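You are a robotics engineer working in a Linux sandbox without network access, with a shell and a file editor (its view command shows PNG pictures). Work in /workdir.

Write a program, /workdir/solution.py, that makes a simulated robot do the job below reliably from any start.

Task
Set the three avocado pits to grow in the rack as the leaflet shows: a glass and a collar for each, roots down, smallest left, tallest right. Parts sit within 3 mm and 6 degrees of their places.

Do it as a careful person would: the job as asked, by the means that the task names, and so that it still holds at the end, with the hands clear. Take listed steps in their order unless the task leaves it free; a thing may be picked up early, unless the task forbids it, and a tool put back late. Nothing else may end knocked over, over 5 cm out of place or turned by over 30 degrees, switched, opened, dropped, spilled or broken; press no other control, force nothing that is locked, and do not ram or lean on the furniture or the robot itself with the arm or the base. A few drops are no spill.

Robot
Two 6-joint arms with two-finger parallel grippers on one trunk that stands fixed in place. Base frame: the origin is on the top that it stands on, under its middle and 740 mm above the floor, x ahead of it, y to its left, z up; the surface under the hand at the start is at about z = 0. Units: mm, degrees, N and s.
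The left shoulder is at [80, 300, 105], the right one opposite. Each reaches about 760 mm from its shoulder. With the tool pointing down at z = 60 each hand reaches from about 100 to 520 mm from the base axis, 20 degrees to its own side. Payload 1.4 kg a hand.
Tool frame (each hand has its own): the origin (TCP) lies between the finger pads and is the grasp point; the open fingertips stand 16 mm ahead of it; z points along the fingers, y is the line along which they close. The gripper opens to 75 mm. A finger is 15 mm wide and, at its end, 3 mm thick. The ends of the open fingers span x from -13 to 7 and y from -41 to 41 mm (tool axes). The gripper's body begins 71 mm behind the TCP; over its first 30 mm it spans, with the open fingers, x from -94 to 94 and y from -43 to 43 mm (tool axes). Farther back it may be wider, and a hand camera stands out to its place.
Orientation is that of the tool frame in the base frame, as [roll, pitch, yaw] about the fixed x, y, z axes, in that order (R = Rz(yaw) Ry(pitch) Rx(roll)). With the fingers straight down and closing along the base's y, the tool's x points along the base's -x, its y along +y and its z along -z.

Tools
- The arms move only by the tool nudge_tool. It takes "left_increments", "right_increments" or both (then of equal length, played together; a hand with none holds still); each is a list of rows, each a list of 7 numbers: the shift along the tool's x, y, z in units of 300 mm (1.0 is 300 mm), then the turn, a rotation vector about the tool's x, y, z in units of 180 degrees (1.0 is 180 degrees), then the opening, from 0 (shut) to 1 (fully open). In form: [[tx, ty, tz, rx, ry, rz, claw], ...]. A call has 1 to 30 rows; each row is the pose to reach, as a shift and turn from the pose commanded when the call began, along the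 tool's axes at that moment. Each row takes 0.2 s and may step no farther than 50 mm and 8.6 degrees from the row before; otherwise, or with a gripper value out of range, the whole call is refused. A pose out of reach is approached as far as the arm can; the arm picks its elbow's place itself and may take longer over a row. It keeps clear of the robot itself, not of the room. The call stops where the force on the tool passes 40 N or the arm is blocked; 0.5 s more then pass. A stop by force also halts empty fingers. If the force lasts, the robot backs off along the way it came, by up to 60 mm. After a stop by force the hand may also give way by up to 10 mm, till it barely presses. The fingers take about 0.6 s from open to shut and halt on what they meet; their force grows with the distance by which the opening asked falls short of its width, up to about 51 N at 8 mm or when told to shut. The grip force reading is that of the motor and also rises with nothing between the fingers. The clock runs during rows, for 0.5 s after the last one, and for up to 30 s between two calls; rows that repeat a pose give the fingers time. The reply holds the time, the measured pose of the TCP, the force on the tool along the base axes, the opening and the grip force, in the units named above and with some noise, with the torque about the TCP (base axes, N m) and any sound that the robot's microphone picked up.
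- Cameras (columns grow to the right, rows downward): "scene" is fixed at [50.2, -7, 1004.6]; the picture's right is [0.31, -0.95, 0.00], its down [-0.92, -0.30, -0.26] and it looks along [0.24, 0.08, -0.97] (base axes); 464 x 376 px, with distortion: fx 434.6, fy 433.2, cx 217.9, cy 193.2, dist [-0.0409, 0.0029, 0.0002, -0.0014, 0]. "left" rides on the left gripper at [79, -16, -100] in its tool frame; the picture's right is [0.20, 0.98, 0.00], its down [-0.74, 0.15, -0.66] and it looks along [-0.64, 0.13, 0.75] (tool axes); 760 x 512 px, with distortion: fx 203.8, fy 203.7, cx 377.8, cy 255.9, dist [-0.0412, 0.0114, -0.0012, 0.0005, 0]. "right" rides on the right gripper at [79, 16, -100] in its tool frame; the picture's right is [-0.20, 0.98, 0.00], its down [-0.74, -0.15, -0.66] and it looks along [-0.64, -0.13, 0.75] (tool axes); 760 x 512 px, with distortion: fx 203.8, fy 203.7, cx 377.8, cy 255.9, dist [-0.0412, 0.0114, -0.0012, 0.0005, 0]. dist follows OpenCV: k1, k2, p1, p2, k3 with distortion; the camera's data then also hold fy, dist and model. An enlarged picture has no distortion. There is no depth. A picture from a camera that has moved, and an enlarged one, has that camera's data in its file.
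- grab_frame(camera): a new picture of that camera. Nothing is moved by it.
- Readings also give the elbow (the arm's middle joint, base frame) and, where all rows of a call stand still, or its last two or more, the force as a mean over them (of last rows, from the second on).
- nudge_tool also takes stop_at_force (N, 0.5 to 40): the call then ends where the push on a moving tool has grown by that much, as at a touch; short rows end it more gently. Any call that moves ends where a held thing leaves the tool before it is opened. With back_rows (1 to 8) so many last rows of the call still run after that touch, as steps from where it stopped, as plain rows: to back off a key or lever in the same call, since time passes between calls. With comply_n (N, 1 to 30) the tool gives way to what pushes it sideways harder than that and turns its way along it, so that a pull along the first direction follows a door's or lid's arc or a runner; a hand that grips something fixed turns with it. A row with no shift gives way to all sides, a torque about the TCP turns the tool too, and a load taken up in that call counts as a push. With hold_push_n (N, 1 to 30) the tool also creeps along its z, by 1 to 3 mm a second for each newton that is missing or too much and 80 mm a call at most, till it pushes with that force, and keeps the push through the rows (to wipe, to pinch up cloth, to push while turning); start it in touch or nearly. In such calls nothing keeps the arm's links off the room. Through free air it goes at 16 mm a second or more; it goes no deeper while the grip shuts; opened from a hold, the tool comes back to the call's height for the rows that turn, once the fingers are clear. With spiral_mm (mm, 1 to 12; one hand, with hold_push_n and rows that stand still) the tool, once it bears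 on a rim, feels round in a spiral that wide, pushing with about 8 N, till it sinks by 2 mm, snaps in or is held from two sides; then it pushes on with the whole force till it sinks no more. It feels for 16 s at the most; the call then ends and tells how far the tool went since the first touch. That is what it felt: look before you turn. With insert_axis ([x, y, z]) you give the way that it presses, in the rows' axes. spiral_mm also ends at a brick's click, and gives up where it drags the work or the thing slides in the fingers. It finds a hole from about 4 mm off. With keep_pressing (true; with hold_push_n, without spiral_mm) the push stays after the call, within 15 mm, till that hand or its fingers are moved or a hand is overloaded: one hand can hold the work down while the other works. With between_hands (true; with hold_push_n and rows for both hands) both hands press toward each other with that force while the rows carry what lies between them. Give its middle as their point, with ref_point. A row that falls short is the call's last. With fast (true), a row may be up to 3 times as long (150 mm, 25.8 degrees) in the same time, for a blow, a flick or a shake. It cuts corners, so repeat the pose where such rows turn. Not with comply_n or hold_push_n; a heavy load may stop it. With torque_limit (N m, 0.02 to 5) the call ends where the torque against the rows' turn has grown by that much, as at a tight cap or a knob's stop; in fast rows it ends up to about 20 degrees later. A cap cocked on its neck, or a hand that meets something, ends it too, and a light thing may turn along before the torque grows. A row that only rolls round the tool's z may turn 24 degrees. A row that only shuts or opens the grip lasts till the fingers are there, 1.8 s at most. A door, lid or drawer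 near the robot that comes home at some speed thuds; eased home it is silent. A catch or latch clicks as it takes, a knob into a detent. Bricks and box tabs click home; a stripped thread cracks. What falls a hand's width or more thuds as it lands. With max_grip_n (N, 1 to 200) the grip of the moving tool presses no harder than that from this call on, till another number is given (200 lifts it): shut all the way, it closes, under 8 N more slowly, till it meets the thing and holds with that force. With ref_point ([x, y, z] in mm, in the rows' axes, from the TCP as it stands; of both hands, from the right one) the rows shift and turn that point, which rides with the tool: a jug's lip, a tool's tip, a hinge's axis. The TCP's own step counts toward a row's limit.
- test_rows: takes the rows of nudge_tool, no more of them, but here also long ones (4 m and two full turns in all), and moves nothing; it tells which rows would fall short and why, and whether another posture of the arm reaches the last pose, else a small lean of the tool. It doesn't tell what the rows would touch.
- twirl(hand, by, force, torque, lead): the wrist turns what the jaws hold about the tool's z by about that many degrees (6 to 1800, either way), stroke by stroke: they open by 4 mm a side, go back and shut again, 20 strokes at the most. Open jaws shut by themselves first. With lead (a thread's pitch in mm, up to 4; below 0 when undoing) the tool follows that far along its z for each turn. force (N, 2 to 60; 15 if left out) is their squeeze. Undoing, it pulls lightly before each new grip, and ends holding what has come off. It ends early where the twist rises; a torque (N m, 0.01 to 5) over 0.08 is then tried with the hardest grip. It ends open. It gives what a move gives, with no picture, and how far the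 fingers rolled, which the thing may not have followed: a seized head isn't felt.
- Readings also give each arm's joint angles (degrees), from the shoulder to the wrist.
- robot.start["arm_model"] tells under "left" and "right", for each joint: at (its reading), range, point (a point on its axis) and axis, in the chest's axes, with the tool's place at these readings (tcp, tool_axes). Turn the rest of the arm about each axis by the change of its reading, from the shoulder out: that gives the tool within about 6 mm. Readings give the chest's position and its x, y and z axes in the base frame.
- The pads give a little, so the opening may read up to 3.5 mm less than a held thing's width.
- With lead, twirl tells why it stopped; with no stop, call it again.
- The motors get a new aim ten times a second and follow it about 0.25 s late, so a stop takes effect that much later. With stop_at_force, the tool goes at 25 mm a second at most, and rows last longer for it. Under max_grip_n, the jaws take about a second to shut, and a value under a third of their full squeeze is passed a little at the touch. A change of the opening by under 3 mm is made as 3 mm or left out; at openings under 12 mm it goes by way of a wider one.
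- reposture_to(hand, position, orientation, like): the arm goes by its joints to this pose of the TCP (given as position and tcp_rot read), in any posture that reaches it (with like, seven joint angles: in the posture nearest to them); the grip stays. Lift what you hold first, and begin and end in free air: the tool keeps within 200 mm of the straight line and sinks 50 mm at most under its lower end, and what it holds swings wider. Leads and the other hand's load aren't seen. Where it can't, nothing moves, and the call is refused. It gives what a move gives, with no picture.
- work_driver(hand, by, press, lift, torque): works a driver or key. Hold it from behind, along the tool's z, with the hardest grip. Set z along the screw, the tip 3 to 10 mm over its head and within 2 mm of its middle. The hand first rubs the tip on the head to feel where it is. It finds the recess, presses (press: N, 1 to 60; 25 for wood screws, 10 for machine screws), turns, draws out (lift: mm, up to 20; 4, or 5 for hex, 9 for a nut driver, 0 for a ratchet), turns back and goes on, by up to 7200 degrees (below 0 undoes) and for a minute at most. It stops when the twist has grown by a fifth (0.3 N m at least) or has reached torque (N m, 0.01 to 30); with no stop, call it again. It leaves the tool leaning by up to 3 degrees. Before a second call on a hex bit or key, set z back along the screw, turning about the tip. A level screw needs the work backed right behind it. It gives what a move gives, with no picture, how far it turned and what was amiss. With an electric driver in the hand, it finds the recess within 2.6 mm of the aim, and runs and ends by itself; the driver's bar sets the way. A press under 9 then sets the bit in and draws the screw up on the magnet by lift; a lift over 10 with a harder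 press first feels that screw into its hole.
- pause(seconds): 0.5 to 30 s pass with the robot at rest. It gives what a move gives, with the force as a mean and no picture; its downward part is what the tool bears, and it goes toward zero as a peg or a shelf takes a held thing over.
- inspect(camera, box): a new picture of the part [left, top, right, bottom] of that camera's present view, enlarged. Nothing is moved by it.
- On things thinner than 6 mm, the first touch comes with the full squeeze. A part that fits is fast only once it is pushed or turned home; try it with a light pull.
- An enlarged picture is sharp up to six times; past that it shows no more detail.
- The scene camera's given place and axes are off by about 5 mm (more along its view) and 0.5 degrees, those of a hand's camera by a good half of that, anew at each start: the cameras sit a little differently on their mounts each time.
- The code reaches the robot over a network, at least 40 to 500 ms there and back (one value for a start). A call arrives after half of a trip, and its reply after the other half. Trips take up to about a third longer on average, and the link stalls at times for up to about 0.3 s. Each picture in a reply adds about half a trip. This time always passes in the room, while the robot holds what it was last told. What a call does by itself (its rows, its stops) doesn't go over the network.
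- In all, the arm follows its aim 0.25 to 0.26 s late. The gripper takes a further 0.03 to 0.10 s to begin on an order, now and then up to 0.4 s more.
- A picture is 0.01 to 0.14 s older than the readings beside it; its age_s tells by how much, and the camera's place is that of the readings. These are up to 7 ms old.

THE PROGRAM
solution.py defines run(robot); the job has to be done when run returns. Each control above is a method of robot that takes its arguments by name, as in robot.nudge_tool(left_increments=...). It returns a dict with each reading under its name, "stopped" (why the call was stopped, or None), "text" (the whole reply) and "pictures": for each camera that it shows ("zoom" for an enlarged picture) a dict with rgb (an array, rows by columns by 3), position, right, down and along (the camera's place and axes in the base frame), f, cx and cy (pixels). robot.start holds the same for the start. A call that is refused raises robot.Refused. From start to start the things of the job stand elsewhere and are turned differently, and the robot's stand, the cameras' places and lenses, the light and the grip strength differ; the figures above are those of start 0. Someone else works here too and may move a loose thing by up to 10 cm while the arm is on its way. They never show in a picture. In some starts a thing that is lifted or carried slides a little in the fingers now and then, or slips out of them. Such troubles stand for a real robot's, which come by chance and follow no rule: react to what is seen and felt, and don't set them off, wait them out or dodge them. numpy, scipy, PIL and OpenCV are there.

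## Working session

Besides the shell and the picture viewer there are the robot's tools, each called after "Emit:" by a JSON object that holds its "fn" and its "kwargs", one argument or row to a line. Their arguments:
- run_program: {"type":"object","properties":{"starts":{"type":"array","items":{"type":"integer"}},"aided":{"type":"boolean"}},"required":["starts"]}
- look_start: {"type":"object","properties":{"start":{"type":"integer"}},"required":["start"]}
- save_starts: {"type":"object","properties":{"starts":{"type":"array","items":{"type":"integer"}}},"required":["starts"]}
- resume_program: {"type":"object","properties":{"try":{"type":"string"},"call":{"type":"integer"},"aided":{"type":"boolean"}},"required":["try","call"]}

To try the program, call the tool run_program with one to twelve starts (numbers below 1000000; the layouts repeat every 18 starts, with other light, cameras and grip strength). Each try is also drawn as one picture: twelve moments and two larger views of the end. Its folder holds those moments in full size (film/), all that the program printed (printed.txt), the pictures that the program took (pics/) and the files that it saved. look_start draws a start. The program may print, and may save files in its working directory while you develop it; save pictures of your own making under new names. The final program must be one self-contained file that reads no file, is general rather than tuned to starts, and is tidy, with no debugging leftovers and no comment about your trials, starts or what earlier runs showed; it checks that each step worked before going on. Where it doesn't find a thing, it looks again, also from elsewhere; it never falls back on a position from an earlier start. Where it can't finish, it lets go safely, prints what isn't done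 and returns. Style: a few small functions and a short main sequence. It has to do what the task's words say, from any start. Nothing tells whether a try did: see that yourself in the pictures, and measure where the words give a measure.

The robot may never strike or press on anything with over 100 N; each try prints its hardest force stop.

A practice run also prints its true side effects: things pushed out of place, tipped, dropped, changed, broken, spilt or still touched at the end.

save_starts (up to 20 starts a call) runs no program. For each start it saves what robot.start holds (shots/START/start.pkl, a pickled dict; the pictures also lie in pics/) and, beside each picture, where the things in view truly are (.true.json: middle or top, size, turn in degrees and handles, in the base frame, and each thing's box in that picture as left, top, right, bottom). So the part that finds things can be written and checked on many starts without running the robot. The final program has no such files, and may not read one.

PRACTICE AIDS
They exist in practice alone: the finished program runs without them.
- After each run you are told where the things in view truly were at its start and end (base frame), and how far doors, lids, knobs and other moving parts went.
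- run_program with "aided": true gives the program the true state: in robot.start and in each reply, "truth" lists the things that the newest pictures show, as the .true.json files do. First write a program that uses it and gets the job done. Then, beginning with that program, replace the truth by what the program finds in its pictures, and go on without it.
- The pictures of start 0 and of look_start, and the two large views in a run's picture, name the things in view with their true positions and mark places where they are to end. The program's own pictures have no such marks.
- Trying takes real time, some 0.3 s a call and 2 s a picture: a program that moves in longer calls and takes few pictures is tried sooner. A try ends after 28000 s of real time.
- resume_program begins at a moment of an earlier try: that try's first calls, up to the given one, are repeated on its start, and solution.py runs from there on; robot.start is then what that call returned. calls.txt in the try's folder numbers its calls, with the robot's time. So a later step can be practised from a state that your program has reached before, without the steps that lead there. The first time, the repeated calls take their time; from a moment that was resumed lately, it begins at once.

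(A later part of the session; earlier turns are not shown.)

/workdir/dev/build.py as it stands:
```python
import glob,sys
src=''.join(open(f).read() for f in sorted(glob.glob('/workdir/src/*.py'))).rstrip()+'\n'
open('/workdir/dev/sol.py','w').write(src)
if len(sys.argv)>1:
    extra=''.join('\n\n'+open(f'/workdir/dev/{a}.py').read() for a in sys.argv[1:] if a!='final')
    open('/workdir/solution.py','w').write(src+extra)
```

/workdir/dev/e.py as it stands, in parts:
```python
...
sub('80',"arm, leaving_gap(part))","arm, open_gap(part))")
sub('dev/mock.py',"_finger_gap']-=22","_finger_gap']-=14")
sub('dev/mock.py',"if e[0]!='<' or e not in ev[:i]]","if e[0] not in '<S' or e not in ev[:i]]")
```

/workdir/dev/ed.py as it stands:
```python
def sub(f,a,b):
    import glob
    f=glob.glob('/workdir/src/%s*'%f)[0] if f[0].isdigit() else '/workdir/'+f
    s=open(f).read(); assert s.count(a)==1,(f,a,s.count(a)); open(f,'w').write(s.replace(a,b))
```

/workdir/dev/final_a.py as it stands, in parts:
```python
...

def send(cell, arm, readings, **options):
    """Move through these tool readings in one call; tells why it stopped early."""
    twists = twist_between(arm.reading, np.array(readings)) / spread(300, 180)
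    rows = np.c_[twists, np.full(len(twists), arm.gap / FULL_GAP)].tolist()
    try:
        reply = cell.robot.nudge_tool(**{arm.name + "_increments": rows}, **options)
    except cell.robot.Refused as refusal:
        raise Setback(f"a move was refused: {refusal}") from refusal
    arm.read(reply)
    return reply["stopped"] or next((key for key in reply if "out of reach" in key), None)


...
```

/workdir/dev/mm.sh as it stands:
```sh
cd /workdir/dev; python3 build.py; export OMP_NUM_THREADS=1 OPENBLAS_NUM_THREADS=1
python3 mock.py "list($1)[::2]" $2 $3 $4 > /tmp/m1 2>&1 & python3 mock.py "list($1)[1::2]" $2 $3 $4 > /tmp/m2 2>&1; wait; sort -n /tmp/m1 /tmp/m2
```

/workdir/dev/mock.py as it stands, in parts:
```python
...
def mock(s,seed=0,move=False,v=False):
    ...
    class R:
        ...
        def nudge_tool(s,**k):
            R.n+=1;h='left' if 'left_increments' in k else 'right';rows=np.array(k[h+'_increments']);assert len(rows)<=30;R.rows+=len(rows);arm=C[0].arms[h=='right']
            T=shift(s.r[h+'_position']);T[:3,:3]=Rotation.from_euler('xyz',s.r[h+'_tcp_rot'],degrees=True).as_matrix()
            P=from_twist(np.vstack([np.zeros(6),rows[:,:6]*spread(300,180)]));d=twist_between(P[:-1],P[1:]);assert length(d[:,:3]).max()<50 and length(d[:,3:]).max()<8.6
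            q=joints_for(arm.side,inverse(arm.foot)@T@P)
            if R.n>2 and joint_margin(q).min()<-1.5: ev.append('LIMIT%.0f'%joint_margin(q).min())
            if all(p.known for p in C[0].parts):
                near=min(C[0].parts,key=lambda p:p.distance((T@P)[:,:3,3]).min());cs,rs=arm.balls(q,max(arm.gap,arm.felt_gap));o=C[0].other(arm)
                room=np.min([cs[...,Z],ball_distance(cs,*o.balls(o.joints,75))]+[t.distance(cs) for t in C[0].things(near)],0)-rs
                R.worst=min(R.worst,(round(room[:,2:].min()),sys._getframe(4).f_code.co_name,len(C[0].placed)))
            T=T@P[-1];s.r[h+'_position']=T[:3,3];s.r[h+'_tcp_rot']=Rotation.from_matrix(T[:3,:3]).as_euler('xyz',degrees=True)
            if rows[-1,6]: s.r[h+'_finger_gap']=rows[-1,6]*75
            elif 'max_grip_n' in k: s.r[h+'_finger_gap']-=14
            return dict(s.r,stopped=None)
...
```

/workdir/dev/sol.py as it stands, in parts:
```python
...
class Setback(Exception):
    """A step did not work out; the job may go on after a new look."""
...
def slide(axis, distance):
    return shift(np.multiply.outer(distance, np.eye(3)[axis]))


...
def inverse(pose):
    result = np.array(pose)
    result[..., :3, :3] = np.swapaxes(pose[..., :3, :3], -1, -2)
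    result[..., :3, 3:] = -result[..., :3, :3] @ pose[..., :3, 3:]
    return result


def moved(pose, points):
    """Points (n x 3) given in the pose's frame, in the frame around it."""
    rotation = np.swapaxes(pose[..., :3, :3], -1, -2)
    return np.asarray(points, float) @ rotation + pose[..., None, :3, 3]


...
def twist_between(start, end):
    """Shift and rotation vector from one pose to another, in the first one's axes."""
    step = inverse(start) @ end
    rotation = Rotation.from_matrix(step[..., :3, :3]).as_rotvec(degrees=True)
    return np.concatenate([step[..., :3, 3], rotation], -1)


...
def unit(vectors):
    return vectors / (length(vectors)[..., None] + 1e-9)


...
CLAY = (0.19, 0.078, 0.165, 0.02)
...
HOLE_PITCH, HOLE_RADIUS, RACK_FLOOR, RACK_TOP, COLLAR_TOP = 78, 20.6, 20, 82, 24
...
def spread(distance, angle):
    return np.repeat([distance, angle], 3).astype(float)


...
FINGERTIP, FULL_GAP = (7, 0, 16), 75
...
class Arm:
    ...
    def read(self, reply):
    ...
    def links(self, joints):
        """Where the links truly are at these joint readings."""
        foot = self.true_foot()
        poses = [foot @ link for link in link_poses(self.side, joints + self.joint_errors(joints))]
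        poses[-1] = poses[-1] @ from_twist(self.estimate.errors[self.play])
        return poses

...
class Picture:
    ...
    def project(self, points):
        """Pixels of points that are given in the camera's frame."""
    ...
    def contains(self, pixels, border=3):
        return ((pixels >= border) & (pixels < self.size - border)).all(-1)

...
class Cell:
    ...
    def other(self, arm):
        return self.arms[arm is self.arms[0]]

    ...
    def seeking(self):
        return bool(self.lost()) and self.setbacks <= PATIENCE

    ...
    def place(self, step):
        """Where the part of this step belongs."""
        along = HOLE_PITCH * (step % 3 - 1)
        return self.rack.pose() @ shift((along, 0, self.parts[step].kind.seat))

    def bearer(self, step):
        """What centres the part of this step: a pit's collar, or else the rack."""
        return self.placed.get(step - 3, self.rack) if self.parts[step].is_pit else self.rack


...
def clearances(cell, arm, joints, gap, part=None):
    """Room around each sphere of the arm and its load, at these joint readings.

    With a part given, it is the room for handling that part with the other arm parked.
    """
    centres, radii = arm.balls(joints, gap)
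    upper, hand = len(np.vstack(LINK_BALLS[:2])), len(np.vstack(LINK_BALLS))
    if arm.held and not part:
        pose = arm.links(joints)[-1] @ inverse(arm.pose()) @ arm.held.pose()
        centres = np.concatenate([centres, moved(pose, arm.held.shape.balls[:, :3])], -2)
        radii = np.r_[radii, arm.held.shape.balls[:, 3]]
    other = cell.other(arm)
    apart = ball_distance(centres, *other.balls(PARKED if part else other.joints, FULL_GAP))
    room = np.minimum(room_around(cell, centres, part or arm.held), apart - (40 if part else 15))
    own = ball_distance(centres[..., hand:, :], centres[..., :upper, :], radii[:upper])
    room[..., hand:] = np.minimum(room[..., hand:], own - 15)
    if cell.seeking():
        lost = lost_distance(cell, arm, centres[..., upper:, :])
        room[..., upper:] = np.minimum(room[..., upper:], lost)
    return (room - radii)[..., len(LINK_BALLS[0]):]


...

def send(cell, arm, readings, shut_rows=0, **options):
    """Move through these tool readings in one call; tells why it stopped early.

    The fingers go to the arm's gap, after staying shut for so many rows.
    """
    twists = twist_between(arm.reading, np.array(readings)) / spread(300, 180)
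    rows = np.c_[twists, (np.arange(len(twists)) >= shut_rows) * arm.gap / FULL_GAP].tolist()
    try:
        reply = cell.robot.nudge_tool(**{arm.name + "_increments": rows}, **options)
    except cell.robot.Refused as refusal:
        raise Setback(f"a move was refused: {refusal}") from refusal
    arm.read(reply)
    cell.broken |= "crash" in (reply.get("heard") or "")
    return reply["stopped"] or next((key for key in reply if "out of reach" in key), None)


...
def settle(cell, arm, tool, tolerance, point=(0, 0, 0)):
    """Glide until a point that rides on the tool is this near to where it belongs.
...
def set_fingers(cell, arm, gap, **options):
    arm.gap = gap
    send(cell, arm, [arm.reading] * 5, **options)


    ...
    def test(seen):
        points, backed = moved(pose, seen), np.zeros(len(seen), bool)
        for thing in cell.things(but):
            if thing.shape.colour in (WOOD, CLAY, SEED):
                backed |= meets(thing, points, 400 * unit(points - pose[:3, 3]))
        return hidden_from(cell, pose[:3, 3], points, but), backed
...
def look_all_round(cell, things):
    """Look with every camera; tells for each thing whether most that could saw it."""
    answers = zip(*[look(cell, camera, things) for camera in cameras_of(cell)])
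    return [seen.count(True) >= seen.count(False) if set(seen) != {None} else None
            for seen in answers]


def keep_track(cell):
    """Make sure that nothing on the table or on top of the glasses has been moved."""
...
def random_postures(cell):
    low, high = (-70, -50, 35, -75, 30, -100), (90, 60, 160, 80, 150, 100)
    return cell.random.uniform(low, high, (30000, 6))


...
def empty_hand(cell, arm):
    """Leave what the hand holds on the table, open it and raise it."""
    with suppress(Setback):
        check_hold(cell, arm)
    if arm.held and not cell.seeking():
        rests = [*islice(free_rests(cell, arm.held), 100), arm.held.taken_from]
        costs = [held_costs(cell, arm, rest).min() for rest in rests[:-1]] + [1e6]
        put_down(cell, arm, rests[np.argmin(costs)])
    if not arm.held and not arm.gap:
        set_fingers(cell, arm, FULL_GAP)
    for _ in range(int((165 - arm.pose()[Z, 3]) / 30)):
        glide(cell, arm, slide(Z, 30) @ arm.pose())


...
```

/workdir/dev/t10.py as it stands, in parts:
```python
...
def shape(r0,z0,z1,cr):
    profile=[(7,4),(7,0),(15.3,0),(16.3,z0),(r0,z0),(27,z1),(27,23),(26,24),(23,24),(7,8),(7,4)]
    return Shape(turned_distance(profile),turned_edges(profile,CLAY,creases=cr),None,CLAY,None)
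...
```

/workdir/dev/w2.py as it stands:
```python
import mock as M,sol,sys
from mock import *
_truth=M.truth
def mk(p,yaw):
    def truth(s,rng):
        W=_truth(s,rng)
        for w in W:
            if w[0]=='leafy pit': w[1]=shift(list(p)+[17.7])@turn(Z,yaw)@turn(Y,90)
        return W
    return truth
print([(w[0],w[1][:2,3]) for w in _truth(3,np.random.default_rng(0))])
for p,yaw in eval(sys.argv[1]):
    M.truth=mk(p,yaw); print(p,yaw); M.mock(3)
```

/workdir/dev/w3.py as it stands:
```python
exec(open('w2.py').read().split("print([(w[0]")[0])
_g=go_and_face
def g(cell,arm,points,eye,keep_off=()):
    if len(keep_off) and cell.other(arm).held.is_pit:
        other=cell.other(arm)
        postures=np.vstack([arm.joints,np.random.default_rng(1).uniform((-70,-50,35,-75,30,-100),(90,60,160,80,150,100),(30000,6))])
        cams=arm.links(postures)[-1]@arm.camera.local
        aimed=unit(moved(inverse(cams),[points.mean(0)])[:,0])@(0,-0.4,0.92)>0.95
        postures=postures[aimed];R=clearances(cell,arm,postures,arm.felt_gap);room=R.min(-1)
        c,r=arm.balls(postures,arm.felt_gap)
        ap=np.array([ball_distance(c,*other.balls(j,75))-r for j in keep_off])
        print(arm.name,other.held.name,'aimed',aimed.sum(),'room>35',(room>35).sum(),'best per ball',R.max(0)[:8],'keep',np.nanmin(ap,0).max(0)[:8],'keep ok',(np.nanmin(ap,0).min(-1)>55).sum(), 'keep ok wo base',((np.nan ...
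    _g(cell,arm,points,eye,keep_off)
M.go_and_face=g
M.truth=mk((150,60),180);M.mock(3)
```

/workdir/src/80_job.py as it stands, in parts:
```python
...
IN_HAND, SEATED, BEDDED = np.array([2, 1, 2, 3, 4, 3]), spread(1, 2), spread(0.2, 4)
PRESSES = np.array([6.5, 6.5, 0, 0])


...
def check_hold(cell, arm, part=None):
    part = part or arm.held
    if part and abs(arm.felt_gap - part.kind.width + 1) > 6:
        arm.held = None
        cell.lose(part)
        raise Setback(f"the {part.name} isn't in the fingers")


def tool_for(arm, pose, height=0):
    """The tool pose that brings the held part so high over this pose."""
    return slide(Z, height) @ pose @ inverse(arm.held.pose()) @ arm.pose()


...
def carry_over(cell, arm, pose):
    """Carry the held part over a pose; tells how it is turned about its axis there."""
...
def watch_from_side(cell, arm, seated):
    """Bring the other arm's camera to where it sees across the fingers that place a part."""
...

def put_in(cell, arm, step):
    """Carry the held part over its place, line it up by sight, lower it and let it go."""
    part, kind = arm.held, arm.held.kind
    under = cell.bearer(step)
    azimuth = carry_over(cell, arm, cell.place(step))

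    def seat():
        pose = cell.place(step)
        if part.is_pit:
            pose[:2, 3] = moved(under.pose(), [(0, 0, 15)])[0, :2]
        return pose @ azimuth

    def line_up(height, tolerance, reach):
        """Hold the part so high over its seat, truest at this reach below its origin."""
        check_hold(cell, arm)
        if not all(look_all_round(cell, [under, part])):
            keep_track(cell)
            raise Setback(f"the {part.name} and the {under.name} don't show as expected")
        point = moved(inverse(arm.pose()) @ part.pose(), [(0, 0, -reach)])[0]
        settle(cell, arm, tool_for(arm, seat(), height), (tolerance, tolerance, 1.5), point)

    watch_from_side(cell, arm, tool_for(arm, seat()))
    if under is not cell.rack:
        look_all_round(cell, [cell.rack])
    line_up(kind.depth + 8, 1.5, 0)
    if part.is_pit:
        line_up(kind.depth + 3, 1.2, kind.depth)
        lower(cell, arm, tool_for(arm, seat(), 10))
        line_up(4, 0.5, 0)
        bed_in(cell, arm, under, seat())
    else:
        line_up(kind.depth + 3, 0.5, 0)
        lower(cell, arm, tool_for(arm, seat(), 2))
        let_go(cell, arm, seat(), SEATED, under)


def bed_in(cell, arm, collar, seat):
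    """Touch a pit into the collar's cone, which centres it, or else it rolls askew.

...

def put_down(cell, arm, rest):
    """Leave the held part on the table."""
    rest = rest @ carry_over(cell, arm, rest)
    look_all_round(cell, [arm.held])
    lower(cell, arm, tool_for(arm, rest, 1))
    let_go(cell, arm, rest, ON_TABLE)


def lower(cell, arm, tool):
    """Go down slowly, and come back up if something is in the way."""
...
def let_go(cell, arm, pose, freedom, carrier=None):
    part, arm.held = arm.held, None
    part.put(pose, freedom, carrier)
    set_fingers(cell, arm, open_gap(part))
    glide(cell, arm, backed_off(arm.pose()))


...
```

```bash
cd /workdir/dev; python3 - <<'EOF'
from ed import sub
sub('60','''    other = cell.other(arm)
    postures = np.vstack([arm.joints, random_postures(cell)])
    cameras = arm.links(postures)[-1] @ arm.camera.local
    aimed = unit(moved(inverse(cameras), [points.mean(0)])[:, 0]) @ (0, -0.4, 0.92) > 0.95
''','''    other, view = cell.other(arm), arm.camera.view
    postures = np.vstack([arm.joints, random_postures(cell)])
    cameras = arm.links(postures)[-1] @ arm.camera.local
    seen = moved(inverse(cameras), [points.mean(0)])[:, 0]
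    aim = unit(seen) @ (0, -0.4, 0.92) * view.contains(view.project(seen), 50)
    aimed = aim > min(0.95, np.sort(aim)[-200])
''')
sub('50','''def send(cell, arm, readings, shut_rows=0, **options):
    """Move through these tool readings in one call; tells why it stopped early.

    The fingers go to the arm's gap, after staying shut for so many rows.
    """
    twists = twist_between(arm.reading, np.array(readings)) / spread(300, 180)
    rows = np.c_[twists, (np.arange(len(twists)) >= shut_rows) * arm.gap / FULL_GAP].tolist()
''','''def send(cell, arm, readings, **options):
    """Move through these tool readings in one call; tells why it stopped early."""
    twists = twist_between(arm.reading, np.array(readings)) / spread(300, 180)
    rows = np.c_[twists, np.full(len(twists), arm.gap / FULL_GAP)].tolist()
''')
sub('50','''    def bearer(self, step):
        """What centres the part of this step: a pit's collar, or else the rack."""
''','''    def seat(self, step):
        """That place, centred on the mouth of the part under it."""
        pose, under = self.place(step), self.placed.get(step - 3)
        if under:
            pose[:2, 3] = (under.pose() @ slide(Z, 2 * under.shape.middle - 9))[:2, 3]
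        return pose

    def bearer(self, step):
        """What the part of this step is taken to ride on: a pit's collar, or else the rack."""
''')
s=open('../src/80_job.py').read()
a=s.index('def put_in(');b=s.index('def put_down(')
s=s[:a]+'''def put_in(cell, arm, step):
    """Carry the held part over its place, line it up by sight and let it go there.

    A collar or a pit goes the last of the way by its weight, so that the arm never bears on
    a glass. A pit rolls askew unless it is well centred and leaves the fingers gently.
    """
    part, depth, bearer = arm.held, arm.held.kind.depth, cell.bearer(step)
    azimuth = carry_over(cell, arm, cell.place(step))

    def tool(height):
        return tool_for(arm, cell.seat(step) @ azimuth, height)

    def line_up(height, tolerance, reach=0, guide=bearer):
        """Hold the part so high over its seat, truest at this reach below its origin."""
        check_sight(cell, arm, guide)
        point = moved(inverse(arm.pose()) @ part.pose(), [(0, 0, -reach)])[0]
        settle(cell, arm, tool(height), (tolerance, tolerance, min(1.5, 0.6 * height)), point)

    watch_from_side(cell, arm, tool(0))
    if part.is_pit:
        look_all_round(cell, [cell.rack])
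    line_up(depth + 8, 1.5)
    if part.is_pit:
        line_up(depth + 3, 1.2, depth)
        lower(cell, arm, tool(10))
        line_up(4, 1)
        set_fingers(cell, arm, 0, max_grip_n=3)
        over_rim = moved(inverse(bearer.pose()) @ tool(0), [FINGERTIP])[0, Z] - COLLAR_TOP
        line_up(1.3 - min(over_rim, 0), 0.35)
    elif part.shape.colour == CLAY:
        line_up(depth, 0.3, -4, cell.placed[step - 3])
    else:
        line_up(depth + 3, 0.5)
        lower(cell, arm, tool(2))
    let_go(cell, arm, cell.seat(step) @ azimuth, BEDDED if part.is_pit else SEATED, bearer)


'''+s[b:]
s=s.replace('''PRESSES = np.array([6.5, 6.5, 0, 0])
''','')
s=s.replace('''def put_in(''','''def check_sight(cell, arm, guide):
    """Look at the held part and the thing that it goes into; the rack can stand in for that."""
    check_hold(cell, arm)
    guide_seen, part_seen = look_all_round(cell, [guide, arm.held])
    if not (guide_seen and part_seen):
        keep_track(cell)
        if not (part_seen and look_all_round(cell, [cell.rack])[0]):
            raise Setback(f"the {arm.held.name} and the {guide.name} don't show as expected")


def put_in(''')
open('../src/80_job.py','w').write(s)
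EOF
python3 build.py; OMP_NUM_THREADS=1 python3 w3.py; python3 ds.py 2>&1 | tail -5; cat ds.py | head -30
```

```text
3 FAIL6 193c 438p 2242r 49s 0 pick 5 STAYr 30:Rs90 <the split pit isn't in the fingers> <the split pit isn't to be seen> STAYl
Traceback (most recent call last):
  File "/workdir/dev/ds.py", line 4, in <module>
    for d in sorted(x for a in sys.argv[1].split(',') for x in glob.glob('/workdir/runs/'+a)):
                               ~~~~~~~~^^^
IndexError: list index out of range
import glob,sys,numpy as np
np.set_printoptions(precision=2,suppress=True,linewidth=160)
R=[]
for d in sorted(x for a in sys.argv[1].split(',') for x in glob.glob('/workdir/runs/'+a)):
    for l in open(d+'/log.txt'):
        if 'DROP #' in l: w=l.split('DROP #')[1].split(); R.append((d.split('start')[-1],w[0],w[1],w[2],np.array(w[3:],float)))
V=np.array([r[4] for r in R]); N=np.array([r[2] for r in R]); S=np.array([r[0] for r in R])
# lean h offx offy tx ty fx fy cx cy doubt truth ok
est=np.hypot(V[:,6],V[:,7]); print(len(V),'ok',V[:,12].mean(),'truth hist',np.bincount(V[:,11].astype(int)+1)[1:],'est-truth',(est-V[:,11])[V[:,11]>=0].mean(),(est-V[:,11])[V[:,11]>=0].std(),'doubt',V[:,10].mean())
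print('accepted truth hist',np.bincount(V[V[:,12]>0,11].astype(int)+1)[1:])
for n in sorted(set(N)): m=N==n; print(n,m.sum(),'mean',V[m].mean(0),'\n         sd  ',V[m].std(0))
if len(sys.argv)>2:
    for s in dict.fromkeys(S):
        for n in sorted(set(N)): m=(N==n)&(S==s); print(s,n,' '.join('(%4.1f %4.1f|%d)'%(v[6],v[7],v[11]) for v in V[m]))left split pit aimed 252 room>35 113 best per ball [ 87. 134. 179. 202. 199. 230. 233. 230.] keep [395. 393. 445. 473. 506. 545. 583. 630.] keep ok 194 keep ok wo base 112
```

```bash
cd /workdir/dev; python3 - <<'EOF'
from ed import sub
sub('dev/mock.py',"elif 'max_grip_n' in k:","elif k.get('max_grip_n',0)>5 and not arm.held:")
sub('80','''    if arm.held and not cell.seeking():
        rests''','''    if arm.held and not cell.seeking():
        set_fingers(cell, arm, 0, max_grip_n=arm.held.kind.force)
        rests''')
EOF
python3 build.py; (OMP_NUM_THREADS=1 python3 w3.py 2>&1 | tail -2); bash mm.sh 'range(18)' q
```

```text
right leafy pit aimed 31 room>35 0 best per ball [ 87. 124. 158. 177. 185. 188. 233. 210.] keep [146. 126. 165. 201. 241. 281. 312. 357.] keep ok 12 keep ok wo base 0
3 OK 153c 265p 1275r 36s 0 pick 5 STAYr 30:Rs90 40:Rb-75 DOWN 23:Rb75 29:Ll90
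```

```bash
cd /workdir
python3 dev/build.py hooks
```

```text
(no output)
```

Emit:
{"fn": "run_program", "kwargs": {
  "starts": [30027,30021,30019,30006,30007,30008,30010,30011,30012,30013,30014,30015],
  "aided": true
}}

```text
start 30027: the program ran to its end; ended at 903 s after 611 calls; force stops 0; side effects: none; picture: runs/056_start30027/film.png
truly, at the start (base frame, mm): sprouting rack middle [281.0, -113.0, 41.0], turned -149.0 degrees; tall glass middle [313.0, 103.0, 45.0], turned 25.0 degrees; pit collar middle [123.0, 45.0, 12.0], turned -176.0 degrees; tall glass middle [445.0, 63.0, 45.0], turned -103.0 degrees; pit collar middle [131.0, 157.0, 12.0], turned -80.0 degrees; tall glass middle [381.0, 34.0, 45.0], turned 8.0 degrees; pit collar middle [456.0, 161.0, 12.0], turned -150.0 degrees; split avocado pit middle [360.0, -332.0, 17.0], turned -2.0 degrees; budding avocado pit middle [255.0, -323.0, 17.0], turned 49.0 degrees; leafy avocado pit middle [455.0, -327.0, 17.0], turned 50.0 degrees; red cup middle [342.0, 274.0, 23.0], turned -90.0 degrees; cup lid middle [432.0, 270.0, 11.0], turned -90.0 degrees; purple cup middle [432.0, 363.0, 23.0], turned -90.0 degrees; white cup middle [342.0, 363.0, 23.0], turned -90.0 degrees; yellow cup middle [432.0, 452.0, 23.0], turned -90.0 degrees; cup lid middle [252.0, 266.0, 11.0], turned -90.0 degrees
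truly, at the end (base frame, mm): sprouting rack middle [281.0, -113.0, 41.0], turned -149.0 degrees; tall glass middle [348.0, -73.0, 65.0], turned 26.0 degrees; pit collar middle [281.0, -112.0, 113.0], turned 97.0 degrees; tall glass middle [281.0, -113.0, 65.0], turned -77.0 degrees; pit collar middle [215.0, -152.0, 113.0], turned -134.0 degrees; tall glass middle [214.0, -152.0, 65.0], turned 28.0 degrees; pit collar middle [348.0, -73.0, 113.0], turned 142.0 degrees; split avocado pit middle [348.0, -73.0, 120.0], turned 70.0 degrees; budding avocado pit middle [281.0, -112.0, 123.0], turned -78.0 degrees; leafy avocado pit middle [215.0, -152.0, 141.0], turned -94.0 degrees; cup lid middle [252.0, 266.0, 11.0], turned -90.0 degrees; red cup middle [342.0, 274.0, 23.0], turned -90.0 degrees; pit nursery leaflet middle [605.0, -185.0, 133.0], turned -93.0 degrees; cup lid middle [432.0, 270.0, 11.0], turned -90.0 degrees; cup lid middle [252.0, 359.0, 11.0], turned -90.0 degrees; white cup middle [342.0, 363.0, 23.0], turned -90.0 degrees
Setback: the right arm fell short: stopped in row 6 (right hand): the held thing left the tool; the commanded pose is now the measured one.
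All parts are in place.

start 30021: the program ran to its end; ended at 545 s after 466 calls; force stops 0; side effects: none; picture: runs/056_start30021/film.png
truly, at the start (base frame, mm): sprouting rack middle [321.0, -70.0, 41.0], turned 6.0 degrees; tall glass middle [330.0, 120.0, 45.0], turned 52.0 degrees; pit collar middle [220.0, 56.0, 12.0], turned 7.0 degrees; tall glass middle [456.0, 148.0, 45.0], turned 133.0 degrees; pit collar middle [213.0, 161.0, 12.0], turned -116.0 degrees; tall glass middle [371.0, 191.0, 45.0], turned -81.0 degrees; pit collar middle [298.0, 222.0, 12.0], turned 12.0 degrees; split avocado pit middle [366.0, -255.0, 17.0], turned 27.0 degrees; budding avocado pit middle [231.0, -348.0, 17.0], turned 49.0 degrees; leafy avocado pit middle [454.0, -269.0, 17.0], turned 37.0 degrees; red cup middle [342.0, 324.0, 23.0], turned -90.0 degrees; cup lid middle [432.0, 320.0, 11.0], turned -90.0 degrees; purple cup middle [432.0, 413.0, 23.0], turned -90.0 degrees; white cup middle [342.0, 413.0, 23.0], turned -90.0 degrees; cup lid middle [252.0, 316.0, 11.0], turned -90.0 degrees; cup lid middle [252.0, 409.0, 11.0], turned -90.0 degrees
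truly, at the end (base frame, mm): sprouting rack middle [321.0, -70.0, 41.0], turned 6.0 degrees; tall glass middle [243.0, -79.0, 65.0], turned 52.0 degrees; pit collar middle [321.0, -71.0, 113.0], turned 17.0 degrees; tall glass middle [398.0, -62.0, 65.0], turned 121.0 degrees; pit collar middle [399.0, -62.0, 113.0], turned 162.0 degrees; tall glass middle [321.0, -71.0, 65.0], turned -114.0 degrees; pit collar middle [242.0, -79.0, 113.0], turned 10.0 degrees; split avocado pit middle [241.0, -80.0, 120.0], turned 66.0 degrees; budding avocado pit middle [321.0, -71.0, 123.0], turned 67.0 degrees; leafy avocado pit middle [398.0, -62.0, 141.0], turned 57.0 degrees; cup lid middle [252.0, 316.0, 11.0], turned -90.0 degrees; red cup middle [342.0, 324.0, 23.0], turned -90.0 degrees; cup lid middle [432.0, 320.0, 11.0], turned -90.0 degrees; cup lid middle [252.0, 409.0, 11.0], turned -90.0 degrees; white cup middle [342.0, 413.0, 23.0], turned -90.0 degrees
All parts are in place.

start 30019: the program ran to its end; ended at 927 s after 598 calls; force stops 0; side effects: none; picture: runs/056_start30019/film.png
truly, at the start (base frame, mm): sprouting rack middle [381.0, -18.0, 41.0], turned -1.0 degrees; tall glass middle [202.0, 36.0, 45.0], turned 81.0 degrees; pit collar middle [135.0, 193.0, 12.0], turned -102.0 degrees; tall glass middle [301.0, 107.0, 45.0], turned 134.0 degrees; pit collar middle [261.0, 266.0, 12.0], turned -168.0 degrees; tall glass middle [433.0, 150.0, 45.0], turned 102.0 degrees; pit collar middle [259.0, 189.0, 12.0], turned -94.0 degrees; split avocado pit middle [337.0, -226.0, 17.0], turned 28.0 degrees; budding avocado pit middle [231.0, -217.0, 17.0], turned 39.0 degrees; leafy avocado pit middle [439.0, -182.0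, 17.0], turned 61.0 degrees; red cup middle [342.0, 424.0, 23.0], turned -90.0 degrees; cup lid middle [432.0, 420.0, 11.0], turned -90.0 degrees; cup lid middle [252.0, 416.0, 11.0], turned -90.0 degrees; purple cup middle [432.0, 513.0, 23.0], turned -90.0 degrees; white cup middle [342.0, 513.0, 23.0], turned -90.0 degrees; cup lid middle [252.0, 509.0, 11.0], turned -90.0 degrees
truly, at the end (base frame, mm): sprouting rack middle [381.0, -18.0, 41.0], turned -1.0 degrees; tall glass middle [458.0, -18.0, 65.0], turned 9.0 degrees; pit collar middle [458.0, -18.0, 113.0], turned 158.0 degrees; tall glass middle [304.0, -16.0, 65.0], turned 133.0 degrees; pit collar middle [381.0, -17.0, 113.0], turned 114.0 degrees; tall glass middle [381.0, -18.0, 65.0], turned 100.0 degrees; pit collar middle [304.0, -16.0, 113.0], turned -161.0 degrees; split avocado pit middle [304.0, -16.0, 120.0], turned 78.0 degrees; budding avocado pit middle [381.0, -17.0, 123.0], turned 70.0 degrees; leafy avocado pit middle [458.0, -17.0, 141.0], turned 58.0 degrees; cup lid middle [252.0, 416.0, 11.0], turned -90.0 degrees; red cup middle [342.0, 424.0, 23.0], turned -90.0 degrees; cup lid middle [432.0, 420.0, 11.0], turned -90.0 degrees; pit nursery leaflet middle [640.0, 31.0, 133.0], turned -91.0 degrees; white cup middle [342.0, 513.0, 23.0], turned -90.0 degrees; cup lid middle [252.0, 509.0, 11.0], turned -90.0 degrees
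Setback: the left arm fell short: stopped in row 5 (left hand): the held thing left the tool; the commanded pose is now the measured one.
Setback: the collar isn't where it was.
All parts are in place.

start 30006: the program ran to its end; ended at 587 s after 545 calls; force stops 0; side effects: none; picture: runs/056_start30006/film.png
truly, at the start (base frame, mm): sprouting rack middle [273.0, -29.0, 41.0], turned 13.0 degrees; tall glass middle [347.0, 177.0, 45.0], turned 158.0 degrees; pit collar middle [263.0, 96.0, 12.0], turned -77.0 degrees; tall glass middle [548.0, 304.0, 45.0], turned -79.0 degrees; pit collar middle [267.0, 223.0, 12.0], turned -121.0 degrees; tall glass middle [422.0, 251.0, 45.0], turned 50.0 degrees; pit collar middle [277.0, 319.0, 12.0], turned -72.0 degrees; split avocado pit middle [238.0, -180.0, 17.0], turned 18.0 degrees; budding avocado pit middle [154.0, -191.0, 17.0], turned 49.0 degrees; leafy avocado pit middle [403.0, -209.0, 17.0], turned 35.0 degrees; red cup middle [342.0, 424.0, 23.0], turned -90.0 degrees; cup lid middle [432.0, 420.0, 11.0], turned -90.0 degrees; cup lid middle [252.0, 416.0, 11.0], turned -90.0 degrees; purple cup middle [432.0, 513.0, 23.0], turned -90.0 degrees; white cup middle [342.0, 513.0, 23.0], turned -90.0 degrees; cup lid middle [252.0, 509.0, 11.0], turned -90.0 degrees
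truly, at the end (base frame, mm): sprouting rack middle [273.0, -29.0, 41.0], turned 13.0 degrees; tall glass middle [273.0, -29.0, 65.0], turned 123.0 degrees; pit collar middle [272.0, -30.0, 113.0], turned -31.0 degrees; tall glass middle [349.0, -11.0, 65.0], turned -114.0 degrees; pit collar middle [198.0, -46.0, 113.0], turned -129.0 degrees; tall glass middle [197.0, -46.0, 65.0], turned -17.0 degrees; pit collar middle [349.0, -12.0, 113.0], turned -170.0 degrees; split avocado pit middle [198.0, -46.0, 120.0], turned -51.0 degrees; budding avocado pit middle [272.0, -30.0, 123.0], turned 94.0 degrees; leafy avocado pit middle [349.0, -13.0, 141.0], turned 62.0 degrees; cup lid middle [252.0, 416.0, 11.0], turned -90.0 degrees; red cup middle [342.0, 424.0, 23.0], turned -90.0 degrees; pit nursery leaflet middle [562.0, 27.0, 133.0], turned -90.0 degrees; cup lid middle [432.0, 420.0, 11.0], turned -90.0 degrees; cup lid middle [252.0, 509.0, 11.0], turned -90.0 degrees; white cup middle [342.0, 513.0, 23.0], turned -90.0 degrees
All parts are in place.

start 30007: the program ran to its end; ended at 849 s after 547 calls; force stops 0; side effects: none; picture: runs/056_start30007/film.png
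truly, at the start (base frame, mm): sprouting rack middle [266.0, -173.0, 41.0], turned 164.0 degrees; tall glass middle [292.0, 34.0, 45.0], turned -26.0 degrees; pit collar middle [195.0, -28.0, 12.0], turned -8.0 degrees; tall glass middle [434.0, -49.0, 45.0], turned 59.0 degrees; pit collar middle [339.0, 144.0, 12.0], turned -95.0 degrees; tall glass middle [524.0, 66.0, 45.0], turned -102.0 degrees; pit collar middle [419.0, 50.0, 12.0], turned 16.0 degrees; split avocado pit middle [328.0, -347.0, 17.0], turned -13.0 degrees; budding avocado pit middle [244.0, -427.0, 17.0], turned 21.0 degrees; leafy avocado pit middle [436.0, -388.0, 17.0], turned 41.0 degrees; purple cup middle [432.0, 313.0, 23.0], turned -90.0 degrees; white cup middle [342.0, 313.0, 23.0], turned -90.0 degrees; red cup middle [342.0, 224.0, 23.0], turned -90.0 degrees; cup lid middle [432.0, 220.0, 11.0], turned -90.0 degrees; yellow cup middle [432.0, 402.0, 23.0], turned -90.0 degrees; green cup middle [342.0, 402.0, 23.0], turned -90.0 degrees
truly, at the end (base frame, mm): sprouting rack middle [266.0, -173.0, 41.0], turned 164.0 degrees; tall glass middle [265.0, -173.0, 65.0], turned -70.0 degrees; pit collar middle [266.0, -174.0, 113.0], turned -134.0 degrees; tall glass middle [340.0, -195.0, 65.0], turned 52.0 degrees; pit collar middle [192.0, -150.0, 113.0], turned -88.0 degrees; tall glass middle [192.0, -151.0, 65.0], turned -137.0 degrees; pit collar middle [340.0, -194.0, 113.0], turned -11.0 degrees; split avocado pit middle [340.0, -195.0, 120.0], turned 44.0 degrees; budding avocado pit middle [266.0, -174.0, 123.0], turned -96.0 degrees; leafy avocado pit middle [192.0, -150.0, 141.0], turned -142.0 degrees; cup lid middle [252.0, 216.0, 11.0], turned -90.0 degrees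; pit nursery leaflet middle [594.0, -198.0, 133.0], turned -92.0 degrees; red cup middle [342.0, 224.0, 23.0], turned -90.0 degrees
All parts are in place.

start 30008: the program ran to its end; ended at 652 s after 561 calls; force stops 0; side effects: none; picture: runs/056_start30008/film.png
truly, at the start (base frame, mm): sprouting rack middle [372.0, 8.0, 41.0], turned 94.0 degrees; tall glass middle [280.0, 220.0, 45.0], turned -12.0 degrees; pit collar middle [173.0, 91.0, 12.0], turned 27.0 degrees; tall glass middle [374.0, 227.0, 45.0], turned 119.0 degrees; pit collar middle [227.0, 316.0, 12.0], turned 156.0 degrees; tall glass middle [397.0, 302.0, 45.0], turned -77.0 degrees; pit collar middle [321.0, 303.0, 12.0], turned 80.0 degrees; split avocado pit middle [280.0, -197.0, 17.0], turned 36.0 degrees; budding avocado pit middle [153.0, -185.0, 17.0], turned 47.0 degrees; leafy avocado pit middle [449.0, -238.0, 17.0], turned 29.0 degrees; red cup middle [342.0, 424.0, 23.0], turned -90.0 degrees; cup lid middle [432.0, 420.0, 11.0], turned -90.0 degrees; cup lid middle [252.0, 416.0, 11.0], turned -90.0 degrees; purple cup middle [432.0, 513.0, 23.0], turned -90.0 degrees; white cup middle [342.0, 513.0, 23.0], turned -90.0 degrees; pit nursery leaflet middle [591.0, 89.0, 133.0], turned -92.0 degrees
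truly, at the end (base frame, mm): sprouting rack middle [372.0, 8.0, 41.0], turned 94.0 degrees; tall glass middle [378.0, -70.0, 65.0], turned -20.0 degrees; pit collar middle [378.0, -70.0, 113.0], turned -29.0 degrees; tall glass middle [372.0, 7.0, 65.0], turned 43.0 degrees; pit collar middle [365.0, 86.0, 113.0], turned 52.0 degrees; tall glass middle [366.0, 86.0, 65.0], turned -160.0 degrees; pit collar middle [372.0, 7.0, 113.0], turned -16.0 degrees; split avocado pit middle [378.0, -71.0, 120.0], turned 65.0 degrees; budding avocado pit middle [372.0, 7.0, 123.0], turned 14.0 degrees; leafy avocado pit middle [365.0, 86.0, 141.0], turned -11.0 degrees; pit nursery leaflet middle [591.0, 89.0, 133.0], turned -92.0 degrees
Setback: the leafy pit isn't where it was.
All parts are in place.

start 30010: the program ran to its end; ended at 974 s after 648 calls; force stops 0; side effects: none; picture: runs/056_start30010/film.png
truly, at the start (base frame, mm): sprouting rack middle [306.0, -38.0, 41.0], turned -3.0 degrees; tall glass middle [350.0, 98.0, 45.0], turned -37.0 degrees; pit collar middle [244.0, 81.0, 12.0], turned -127.0 degrees; tall glass middle [455.0, 86.0, 45.0], turned -85.0 degrees; pit collar middle [144.0, 157.0, 12.0], turned 160.0 degrees; tall glass middle [438.0, 241.0, 45.0], turned -17.0 degrees; pit collar middle [236.0, 210.0, 12.0], turned 50.0 degrees; split avocado pit middle [472.0, -175.0, 17.0], turned 37.0 degrees; budding avocado pit middle [252.0, -279.0, 17.0], turned 29.0 degrees; leafy avocado pit middle [419.0, -338.0, 17.0], turned 63.0 degrees; red cup middle [342.0, 324.0, 23.0], turned -90.0 degrees; cup lid middle [432.0, 320.0, 11.0], turned -90.0 degrees; purple cup middle [432.0, 413.0, 23.0], turned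 -90.0 degrees; white cup middle [342.0, 413.0, 23.0], turned -90.0 degrees; cup lid middle [252.0, 316.0, 11.0], turned -90.0 degrees; cup lid middle [252.0, 409.0, 11.0], turned -90.0 degrees
truly, at the end (base frame, mm): sprouting rack middle [306.0, -38.0, 41.0], turned -3.0 degrees; tall glass middle [384.0, -42.0, 65.0], turned -20.0 degrees; pit collar middle [306.0, -38.0, 113.0], turned -77.0 degrees; tall glass middle [305.0, -38.0, 65.0], turned -109.0 degrees; pit collar middle [385.0, -43.0, 113.0], turned 48.0 degrees; tall glass middle [228.0, -34.0, 65.0], turned -81.0 degrees; pit collar middle [228.0, -34.0, 113.0], turned 53.0 degrees; split avocado pit middle [228.0, -34.0, 120.0], turned 73.0 degrees; budding avocado pit middle [306.0, -38.0, 123.0], turned 77.0 degrees; leafy avocado pit middle [384.0, -43.0, 141.0], turned 56.0 degrees; cup lid middle [252.0, 316.0, 11.0], turned -90.0 degrees; red cup middle [342.0, 324.0, 23.0], turned -90.0 degrees; cup lid middle [432.0, 320.0, 11.0], turned -90.0 degrees; cup lid middle [252.0, 409.0, 11.0], turned -90.0 degrees; white cup middle [342.0, 413.0, 23.0], turned -90.0 degrees; purple cup middle [432.0, 413.0, 23.0], turned -90.0 degrees
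Setback: the left arm fell short: stopped in row 5 (left hand): the held thing left the tool; the commanded pose is now the measured one.
Setback: the split pit doesn't sit in its place.
All parts are in place.

start 30011: the program ran to its end; ended at 852 s after 628 calls; force stops 0; side effects: none; picture: runs/056_start30011/film.png
truly, at the start (base frame, mm): sprouting rack middle [307.0, -237.0, 41.0], turned -168.0 degrees; tall glass middle [314.0, -51.0, 45.0], turned -118.0 degrees; pit collar middle [221.0, -5.0, 12.0], turned -83.0 degrees; tall glass middle [404.0, 48.0, 45.0], turned -123.0 degrees; pit collar middle [209.0, 138.0, 12.0], turned 8.0 degrees; tall glass middle [491.0, 144.0, 45.0], turned 121.0 degrees; pit collar middle [315.0, 128.0, 12.0], turned 166.0 degrees; split avocado pit middle [297.0, -369.0, 17.0], turned 9.0 degrees; budding avocado pit middle [208.0, -387.0, 17.0], turned 0.0 degrees; leafy avocado pit middle [430.0, -456.0, 17.0], turned 29.0 degrees; purple cup middle [432.0, 313.0, 23.0], turned -90.0 degrees; white cup middle [342.0, 313.0, 23.0], turned -90.0 degrees; red cup middle [342.0, 224.0, 23.0], turned -90.0 degrees; cup lid middle [432.0, 220.0, 11.0], turned -90.0 degrees; yellow cup middle [432.0, 402.0, 23.0], turned -90.0 degrees; green cup middle [342.0, 402.0, 23.0], turned -90.0 degrees
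truly, at the end (base frame, mm): sprouting rack middle [307.0, -237.0, 41.0], turned -168.0 degrees; tall glass middle [382.0, -222.0, 65.0], turned -166.0 degrees; pit collar middle [382.0, -222.0, 113.0], turned -172.0 degrees; tall glass middle [307.0, -237.0, 65.0], turned -164.0 degrees; pit collar middle [231.0, -253.0, 113.0], turned -91.0 degrees; tall glass middle [231.0, -253.0, 65.0], turned 42.0 degrees; pit collar middle [306.0, -237.0, 113.0], turned 114.0 degrees; split avocado pit middle [381.0, -221.0, 120.0], turned -19.0 degrees; budding avocado pit middle [307.0, -237.0, 123.0], turned -61.0 degrees; leafy avocado pit middle [231.0, -253.0, 141.0], turned -115.0 degrees; pit nursery leaflet middle [595.0, -190.0, 133.0], turned -90.0 degrees; cup lid middle [252.0, 216.0, 11.0], turned -90.0 degrees; red cup middle [342.0, 224.0, 23.0], turned -90.0 degrees; white cup middle [342.0, 313.0, 23.0], turned -90.0 degrees; cup lid middle [252.0, 309.0, 11.0], turned -90.0 degrees
Setback: the budding pit doesn't sit in its place.
All parts are in place.

start 30012: the program ran to its end; ended at 641 s after 628 calls; force stops 0; side effects: none; picture: runs/056_start30012/film.png
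truly, at the start (base frame, mm): sprouting rack middle [370.0, -61.0, 41.0], turned 174.0 degrees; tall glass middle [333.0, 102.0, 45.0], turned 161.0 degrees; pit collar middle [224.0, 155.0, 12.0], turned -42.0 degrees; tall glass middle [457.0, 151.0, 45.0], turned -132.0 degrees; pit collar middle [323.0, 181.0, 12.0], turned -100.0 degrees; tall glass middle [496.0, 293.0, 45.0], turned 92.0 degrees; pit collar middle [420.0, 246.0, 12.0], turned -37.0 degrees; split avocado pit middle [275.0, -231.0, 17.0], turned 16.0 degrees; budding avocado pit middle [184.0, -212.0, 17.0], turned 22.0 degrees; leafy avocado pit middle [452.0, -225.0, 17.0], turned 53.0 degrees; red cup middle [342.0, 424.0, 23.0], turned -90.0 degrees; cup lid middle [432.0, 420.0, 11.0], turned -90.0 degrees; cup lid middle [252.0, 416.0, 11.0], turned -90.0 degrees; purple cup middle [432.0, 513.0, 23.0], turned -90.0 degrees; white cup middle [342.0, 513.0, 23.0], turned -90.0 degrees; cup lid middle [252.0, 509.0, 11.0], turned -90.0 degrees
truly, at the end (base frame, mm): sprouting rack middle [370.0, -61.0, 41.0], turned 174.0 degrees; tall glass middle [448.0, -68.0, 65.0], turned 145.0 degrees; pit collar middle [292.0, -54.0, 113.0], turned -65.0 degrees; tall glass middle [370.0, -62.0, 65.0], turned -155.0 degrees; pit collar middle [370.0, -61.0, 113.0], turned -156.0 degrees; tall glass middle [292.0, -54.0, 65.0], turned 44.0 degrees; pit collar middle [448.0, -68.0, 113.0], turned -133.0 degrees; split avocado pit middle [448.0, -69.0, 120.0], turned 63.0 degrees; budding avocado pit middle [370.0, -61.0, 123.0], turned 61.0 degrees; leafy avocado pit middle [292.0, -54.0, 141.0], turned 60.0 degrees; pit nursery leaflet middle [629.0, -47.0, 133.0], turned -91.0 degrees
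Setback: the split pit doesn't sit in its place.
Setback: the budding pit doesn't sit in its place.
All parts are in place.

start 30013: the program ran to its end; ended at 894 s after 624 calls; force stops 0; side effects: none; picture: runs/056_start30013/film.png
truly, at the start (base frame, mm): sprouting rack middle [312.0, -279.0, 41.0], turned -107.0 degrees; tall glass middle [417.0, -67.0, 45.0], turned -79.0 degrees; pit collar middle [165.0, -136.0, 12.0], turned -85.0 degrees; tall glass middle [534.0, -53.0, 45.0], turned -26.0 degrees; pit collar middle [189.0, 20.0, 12.0], turned 118.0 degrees; tall glass middle [421.0, 15.0, 45.0], turned -72.0 degrees; pit collar middle [265.0, -82.0, 12.0], turned -86.0 degrees; split avocado pit middle [336.0, -503.0, 17.0], turned 5.0 degrees; budding avocado pit middle [169.0, -455.0, 17.0], turned 45.0 degrees; leafy avocado pit middle [396.0, -522.0, 17.0], turned 47.0 degrees; yellow cup middle [432.0, 302.0, 23.0], turned -90.0 degrees; green cup middle [342.0, 302.0, 23.0], turned -90.0 degrees; purple cup middle [432.0, 213.0, 23.0], turned -90.0 degrees; white cup middle [342.0, 213.0, 23.0], turned -90.0 degrees; cup lid middle [462.0, 410.0, 11.0], turned -90.0 degrees; cup lid middle [252.0, 302.0, 11.0], turned -90.0 degrees
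truly, at the end (base frame, mm): sprouting rack middle [312.0, -279.0, 41.0], turned -107.0 degrees; tall glass middle [334.0, -204.0, 65.0], turned -114.0 degrees; pit collar middle [290.0, -355.0, 113.0], turned 177.0 degrees; tall glass middle [290.0, -354.0, 65.0], turned -82.0 degrees; pit collar middle [313.0, -280.0, 113.0], turned 20.0 degrees; tall glass middle [313.0, -279.0, 65.0], turned -111.0 degrees; pit collar middle [334.0, -204.0, 113.0], turned -141.0 degrees; split avocado pit middle [334.0, -204.0, 120.0], turned -7.0 degrees; budding avocado pit middle [313.0, -280.0, 123.0], turned 9.0 degrees; leafy avocado pit middle [290.0, -355.0, 141.0], turned -35.0 degrees; cup lid middle [252.0, 116.0, 11.0], turned -90.0 degrees; red cup middle [342.0, 124.0, 23.0], turned -90.0 degrees; pit nursery leaflet middle [593.0, -349.0, 133.0], turned -97.0 degrees
Setback: the right arm fell short: something is in the way.
Setback: the leafy pit doesn't sit in its place.
All parts are in place.

start 30014: the program ran to its end; ended at 679 s after 585 calls; force stops 0; side effects: none; picture: runs/056_start30014/film.png
truly, at the start (base frame, mm): sprouting rack middle [262.0, 7.0, 41.0], turned -177.0 degrees; tall glass middle [447.0, 207.0, 45.0], turned 89.0 degrees; pit collar middle [250.0, 130.0, 12.0], turned -41.0 degrees; tall glass middle [351.0, 167.0, 45.0], turned 83.0 degrees; pit collar middle [232.0, 311.0, 12.0], turned -43.0 degrees; tall glass middle [448.0, 289.0, 45.0], turned 46.0 degrees; pit collar middle [329.0, 270.0, 12.0], turned 108.0 degrees; split avocado pit middle [299.0, -233.0, 17.0], turned 40.0 degrees; budding avocado pit middle [205.0, -235.0, 17.0], turned -13.0 degrees; leafy avocado pit middle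 [419.0, -255.0, 17.0], turned 28.0 degrees; cup lid middle [432.0, 420.0, 11.0], turned -90.0 degrees; red cup middle [342.0, 424.0, 23.0], turned -90.0 degrees; cup lid middle [252.0, 416.0, 11.0], turned -90.0 degrees; purple cup middle [432.0, 513.0, 23.0], turned -90.0 degrees; white cup middle [342.0, 513.0, 23.0], turned -90.0 degrees; cup lid middle [252.0, 509.0, 11.0], turned -90.0 degrees
truly, at the end (base frame, mm): sprouting rack middle [262.0, 7.0, 41.0], turned -177.0 degrees; tall glass middle [262.0, 7.0, 65.0], turned 73.0 degrees; pit collar middle [261.0, 7.0, 113.0], turned 14.0 degrees; tall glass middle [340.0, 10.0, 65.0], turned 69.0 degrees; pit collar middle [184.0, 3.0, 113.0], turned -37.0 degrees; tall glass middle [185.0, 2.0, 65.0], turned -30.0 degrees; pit collar middle [341.0, 10.0, 113.0], turned 101.0 degrees; split avocado pit middle [341.0, 10.0, 120.0], turned 82.0 degrees; budding avocado pit middle [261.0, 7.0, 123.0], turned 83.0 degrees; leafy avocado pit middle [184.0, 2.0, 141.0], turned 81.0 degrees; cup lid middle [252.0, 416.0, 11.0], turned -90.0 degrees; red cup middle [342.0, 424.0, 23.0], turned -90.0 degrees; pit nursery leaflet middle [604.0, 26.0, 133.0], turned -86.0 degrees
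All parts are in place.

start 30015: the program ran to its end; ended at 836 s after 537 calls; force stops 0; side effects: none; picture: runs/056_start30015/film.png
truly, at the start (base frame, mm): sprouting rack middle [326.0, 14.0, 41.0], turned -80.0 degrees; tall glass middle [397.0, 231.0, 45.0], turned -87.0 degrees; pit collar middle [116.0, 136.0, 12.0], turned 66.0 degrees; tall glass middle [481.0, 94.0, 45.0], turned 119.0 degrees; pit collar middle [228.0, 297.0, 12.0], turned -95.0 degrees; tall glass middle [476.0, 245.0, 45.0], turned 86.0 degrees; pit collar middle [314.0, 246.0, 12.0], turned -57.0 degrees; split avocado pit middle [354.0, -187.0, 17.0], turned 12.0 degrees; budding avocado pit middle [267.0, -197.0, 17.0], turned 2.0 degrees; leafy avocado pit middle [470.0, -242.0, 17.0], turned 64.0 degrees; cup lid middle [432.0, 420.0, 11.0], turned -90.0 degrees; red cup middle [342.0, 424.0, 23.0], turned -90.0 degrees; cup lid middle [252.0, 416.0, 11.0], turned -90.0 degrees; purple cup middle [432.0, 513.0, 23.0], turned -90.0 degrees; white cup middle [342.0, 513.0, 23.0], turned -90.0 degrees; cup lid middle [252.0, 509.0, 11.0], turned -90.0 degrees
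truly, at the end (base frame, mm): sprouting rack middle [326.0, 14.0, 41.0], turned -80.0 degrees; tall glass middle [313.0, 91.0, 65.0], turned -145.0 degrees; pit collar middle [340.0, -63.0, 113.0], turned -5.0 degrees; tall glass middle [340.0, -64.0, 65.0], turned 95.0 degrees; pit collar middle [326.0, 14.0, 113.0], turned -83.0 degrees; tall glass middle [327.0, 14.0, 65.0], turned 29.0 degrees; pit collar middle [313.0, 91.0, 113.0], turned -58.0 degrees; split avocado pit middle [313.0, 91.0, 120.0], turned 70.0 degrees; budding avocado pit middle [326.0, 15.0, 123.0], turned -66.0 degrees; leafy avocado pit middle [340.0, -63.0, 141.0], turned 59.0 degrees; cup lid middle [252.0, 416.0, 11.0], turned -90.0 degrees; red cup middle [342.0, 424.0, 23.0], turned -90.0 degrees; cup lid middle [432.0, 420.0, 11.0], turned -90.0 degrees; cup lid middle [252.0, 509.0, 11.0], turned -90.0 degrees; white cup middle [342.0, 513.0, 23.0], turned -90.0 degrees
All parts are in place.
```

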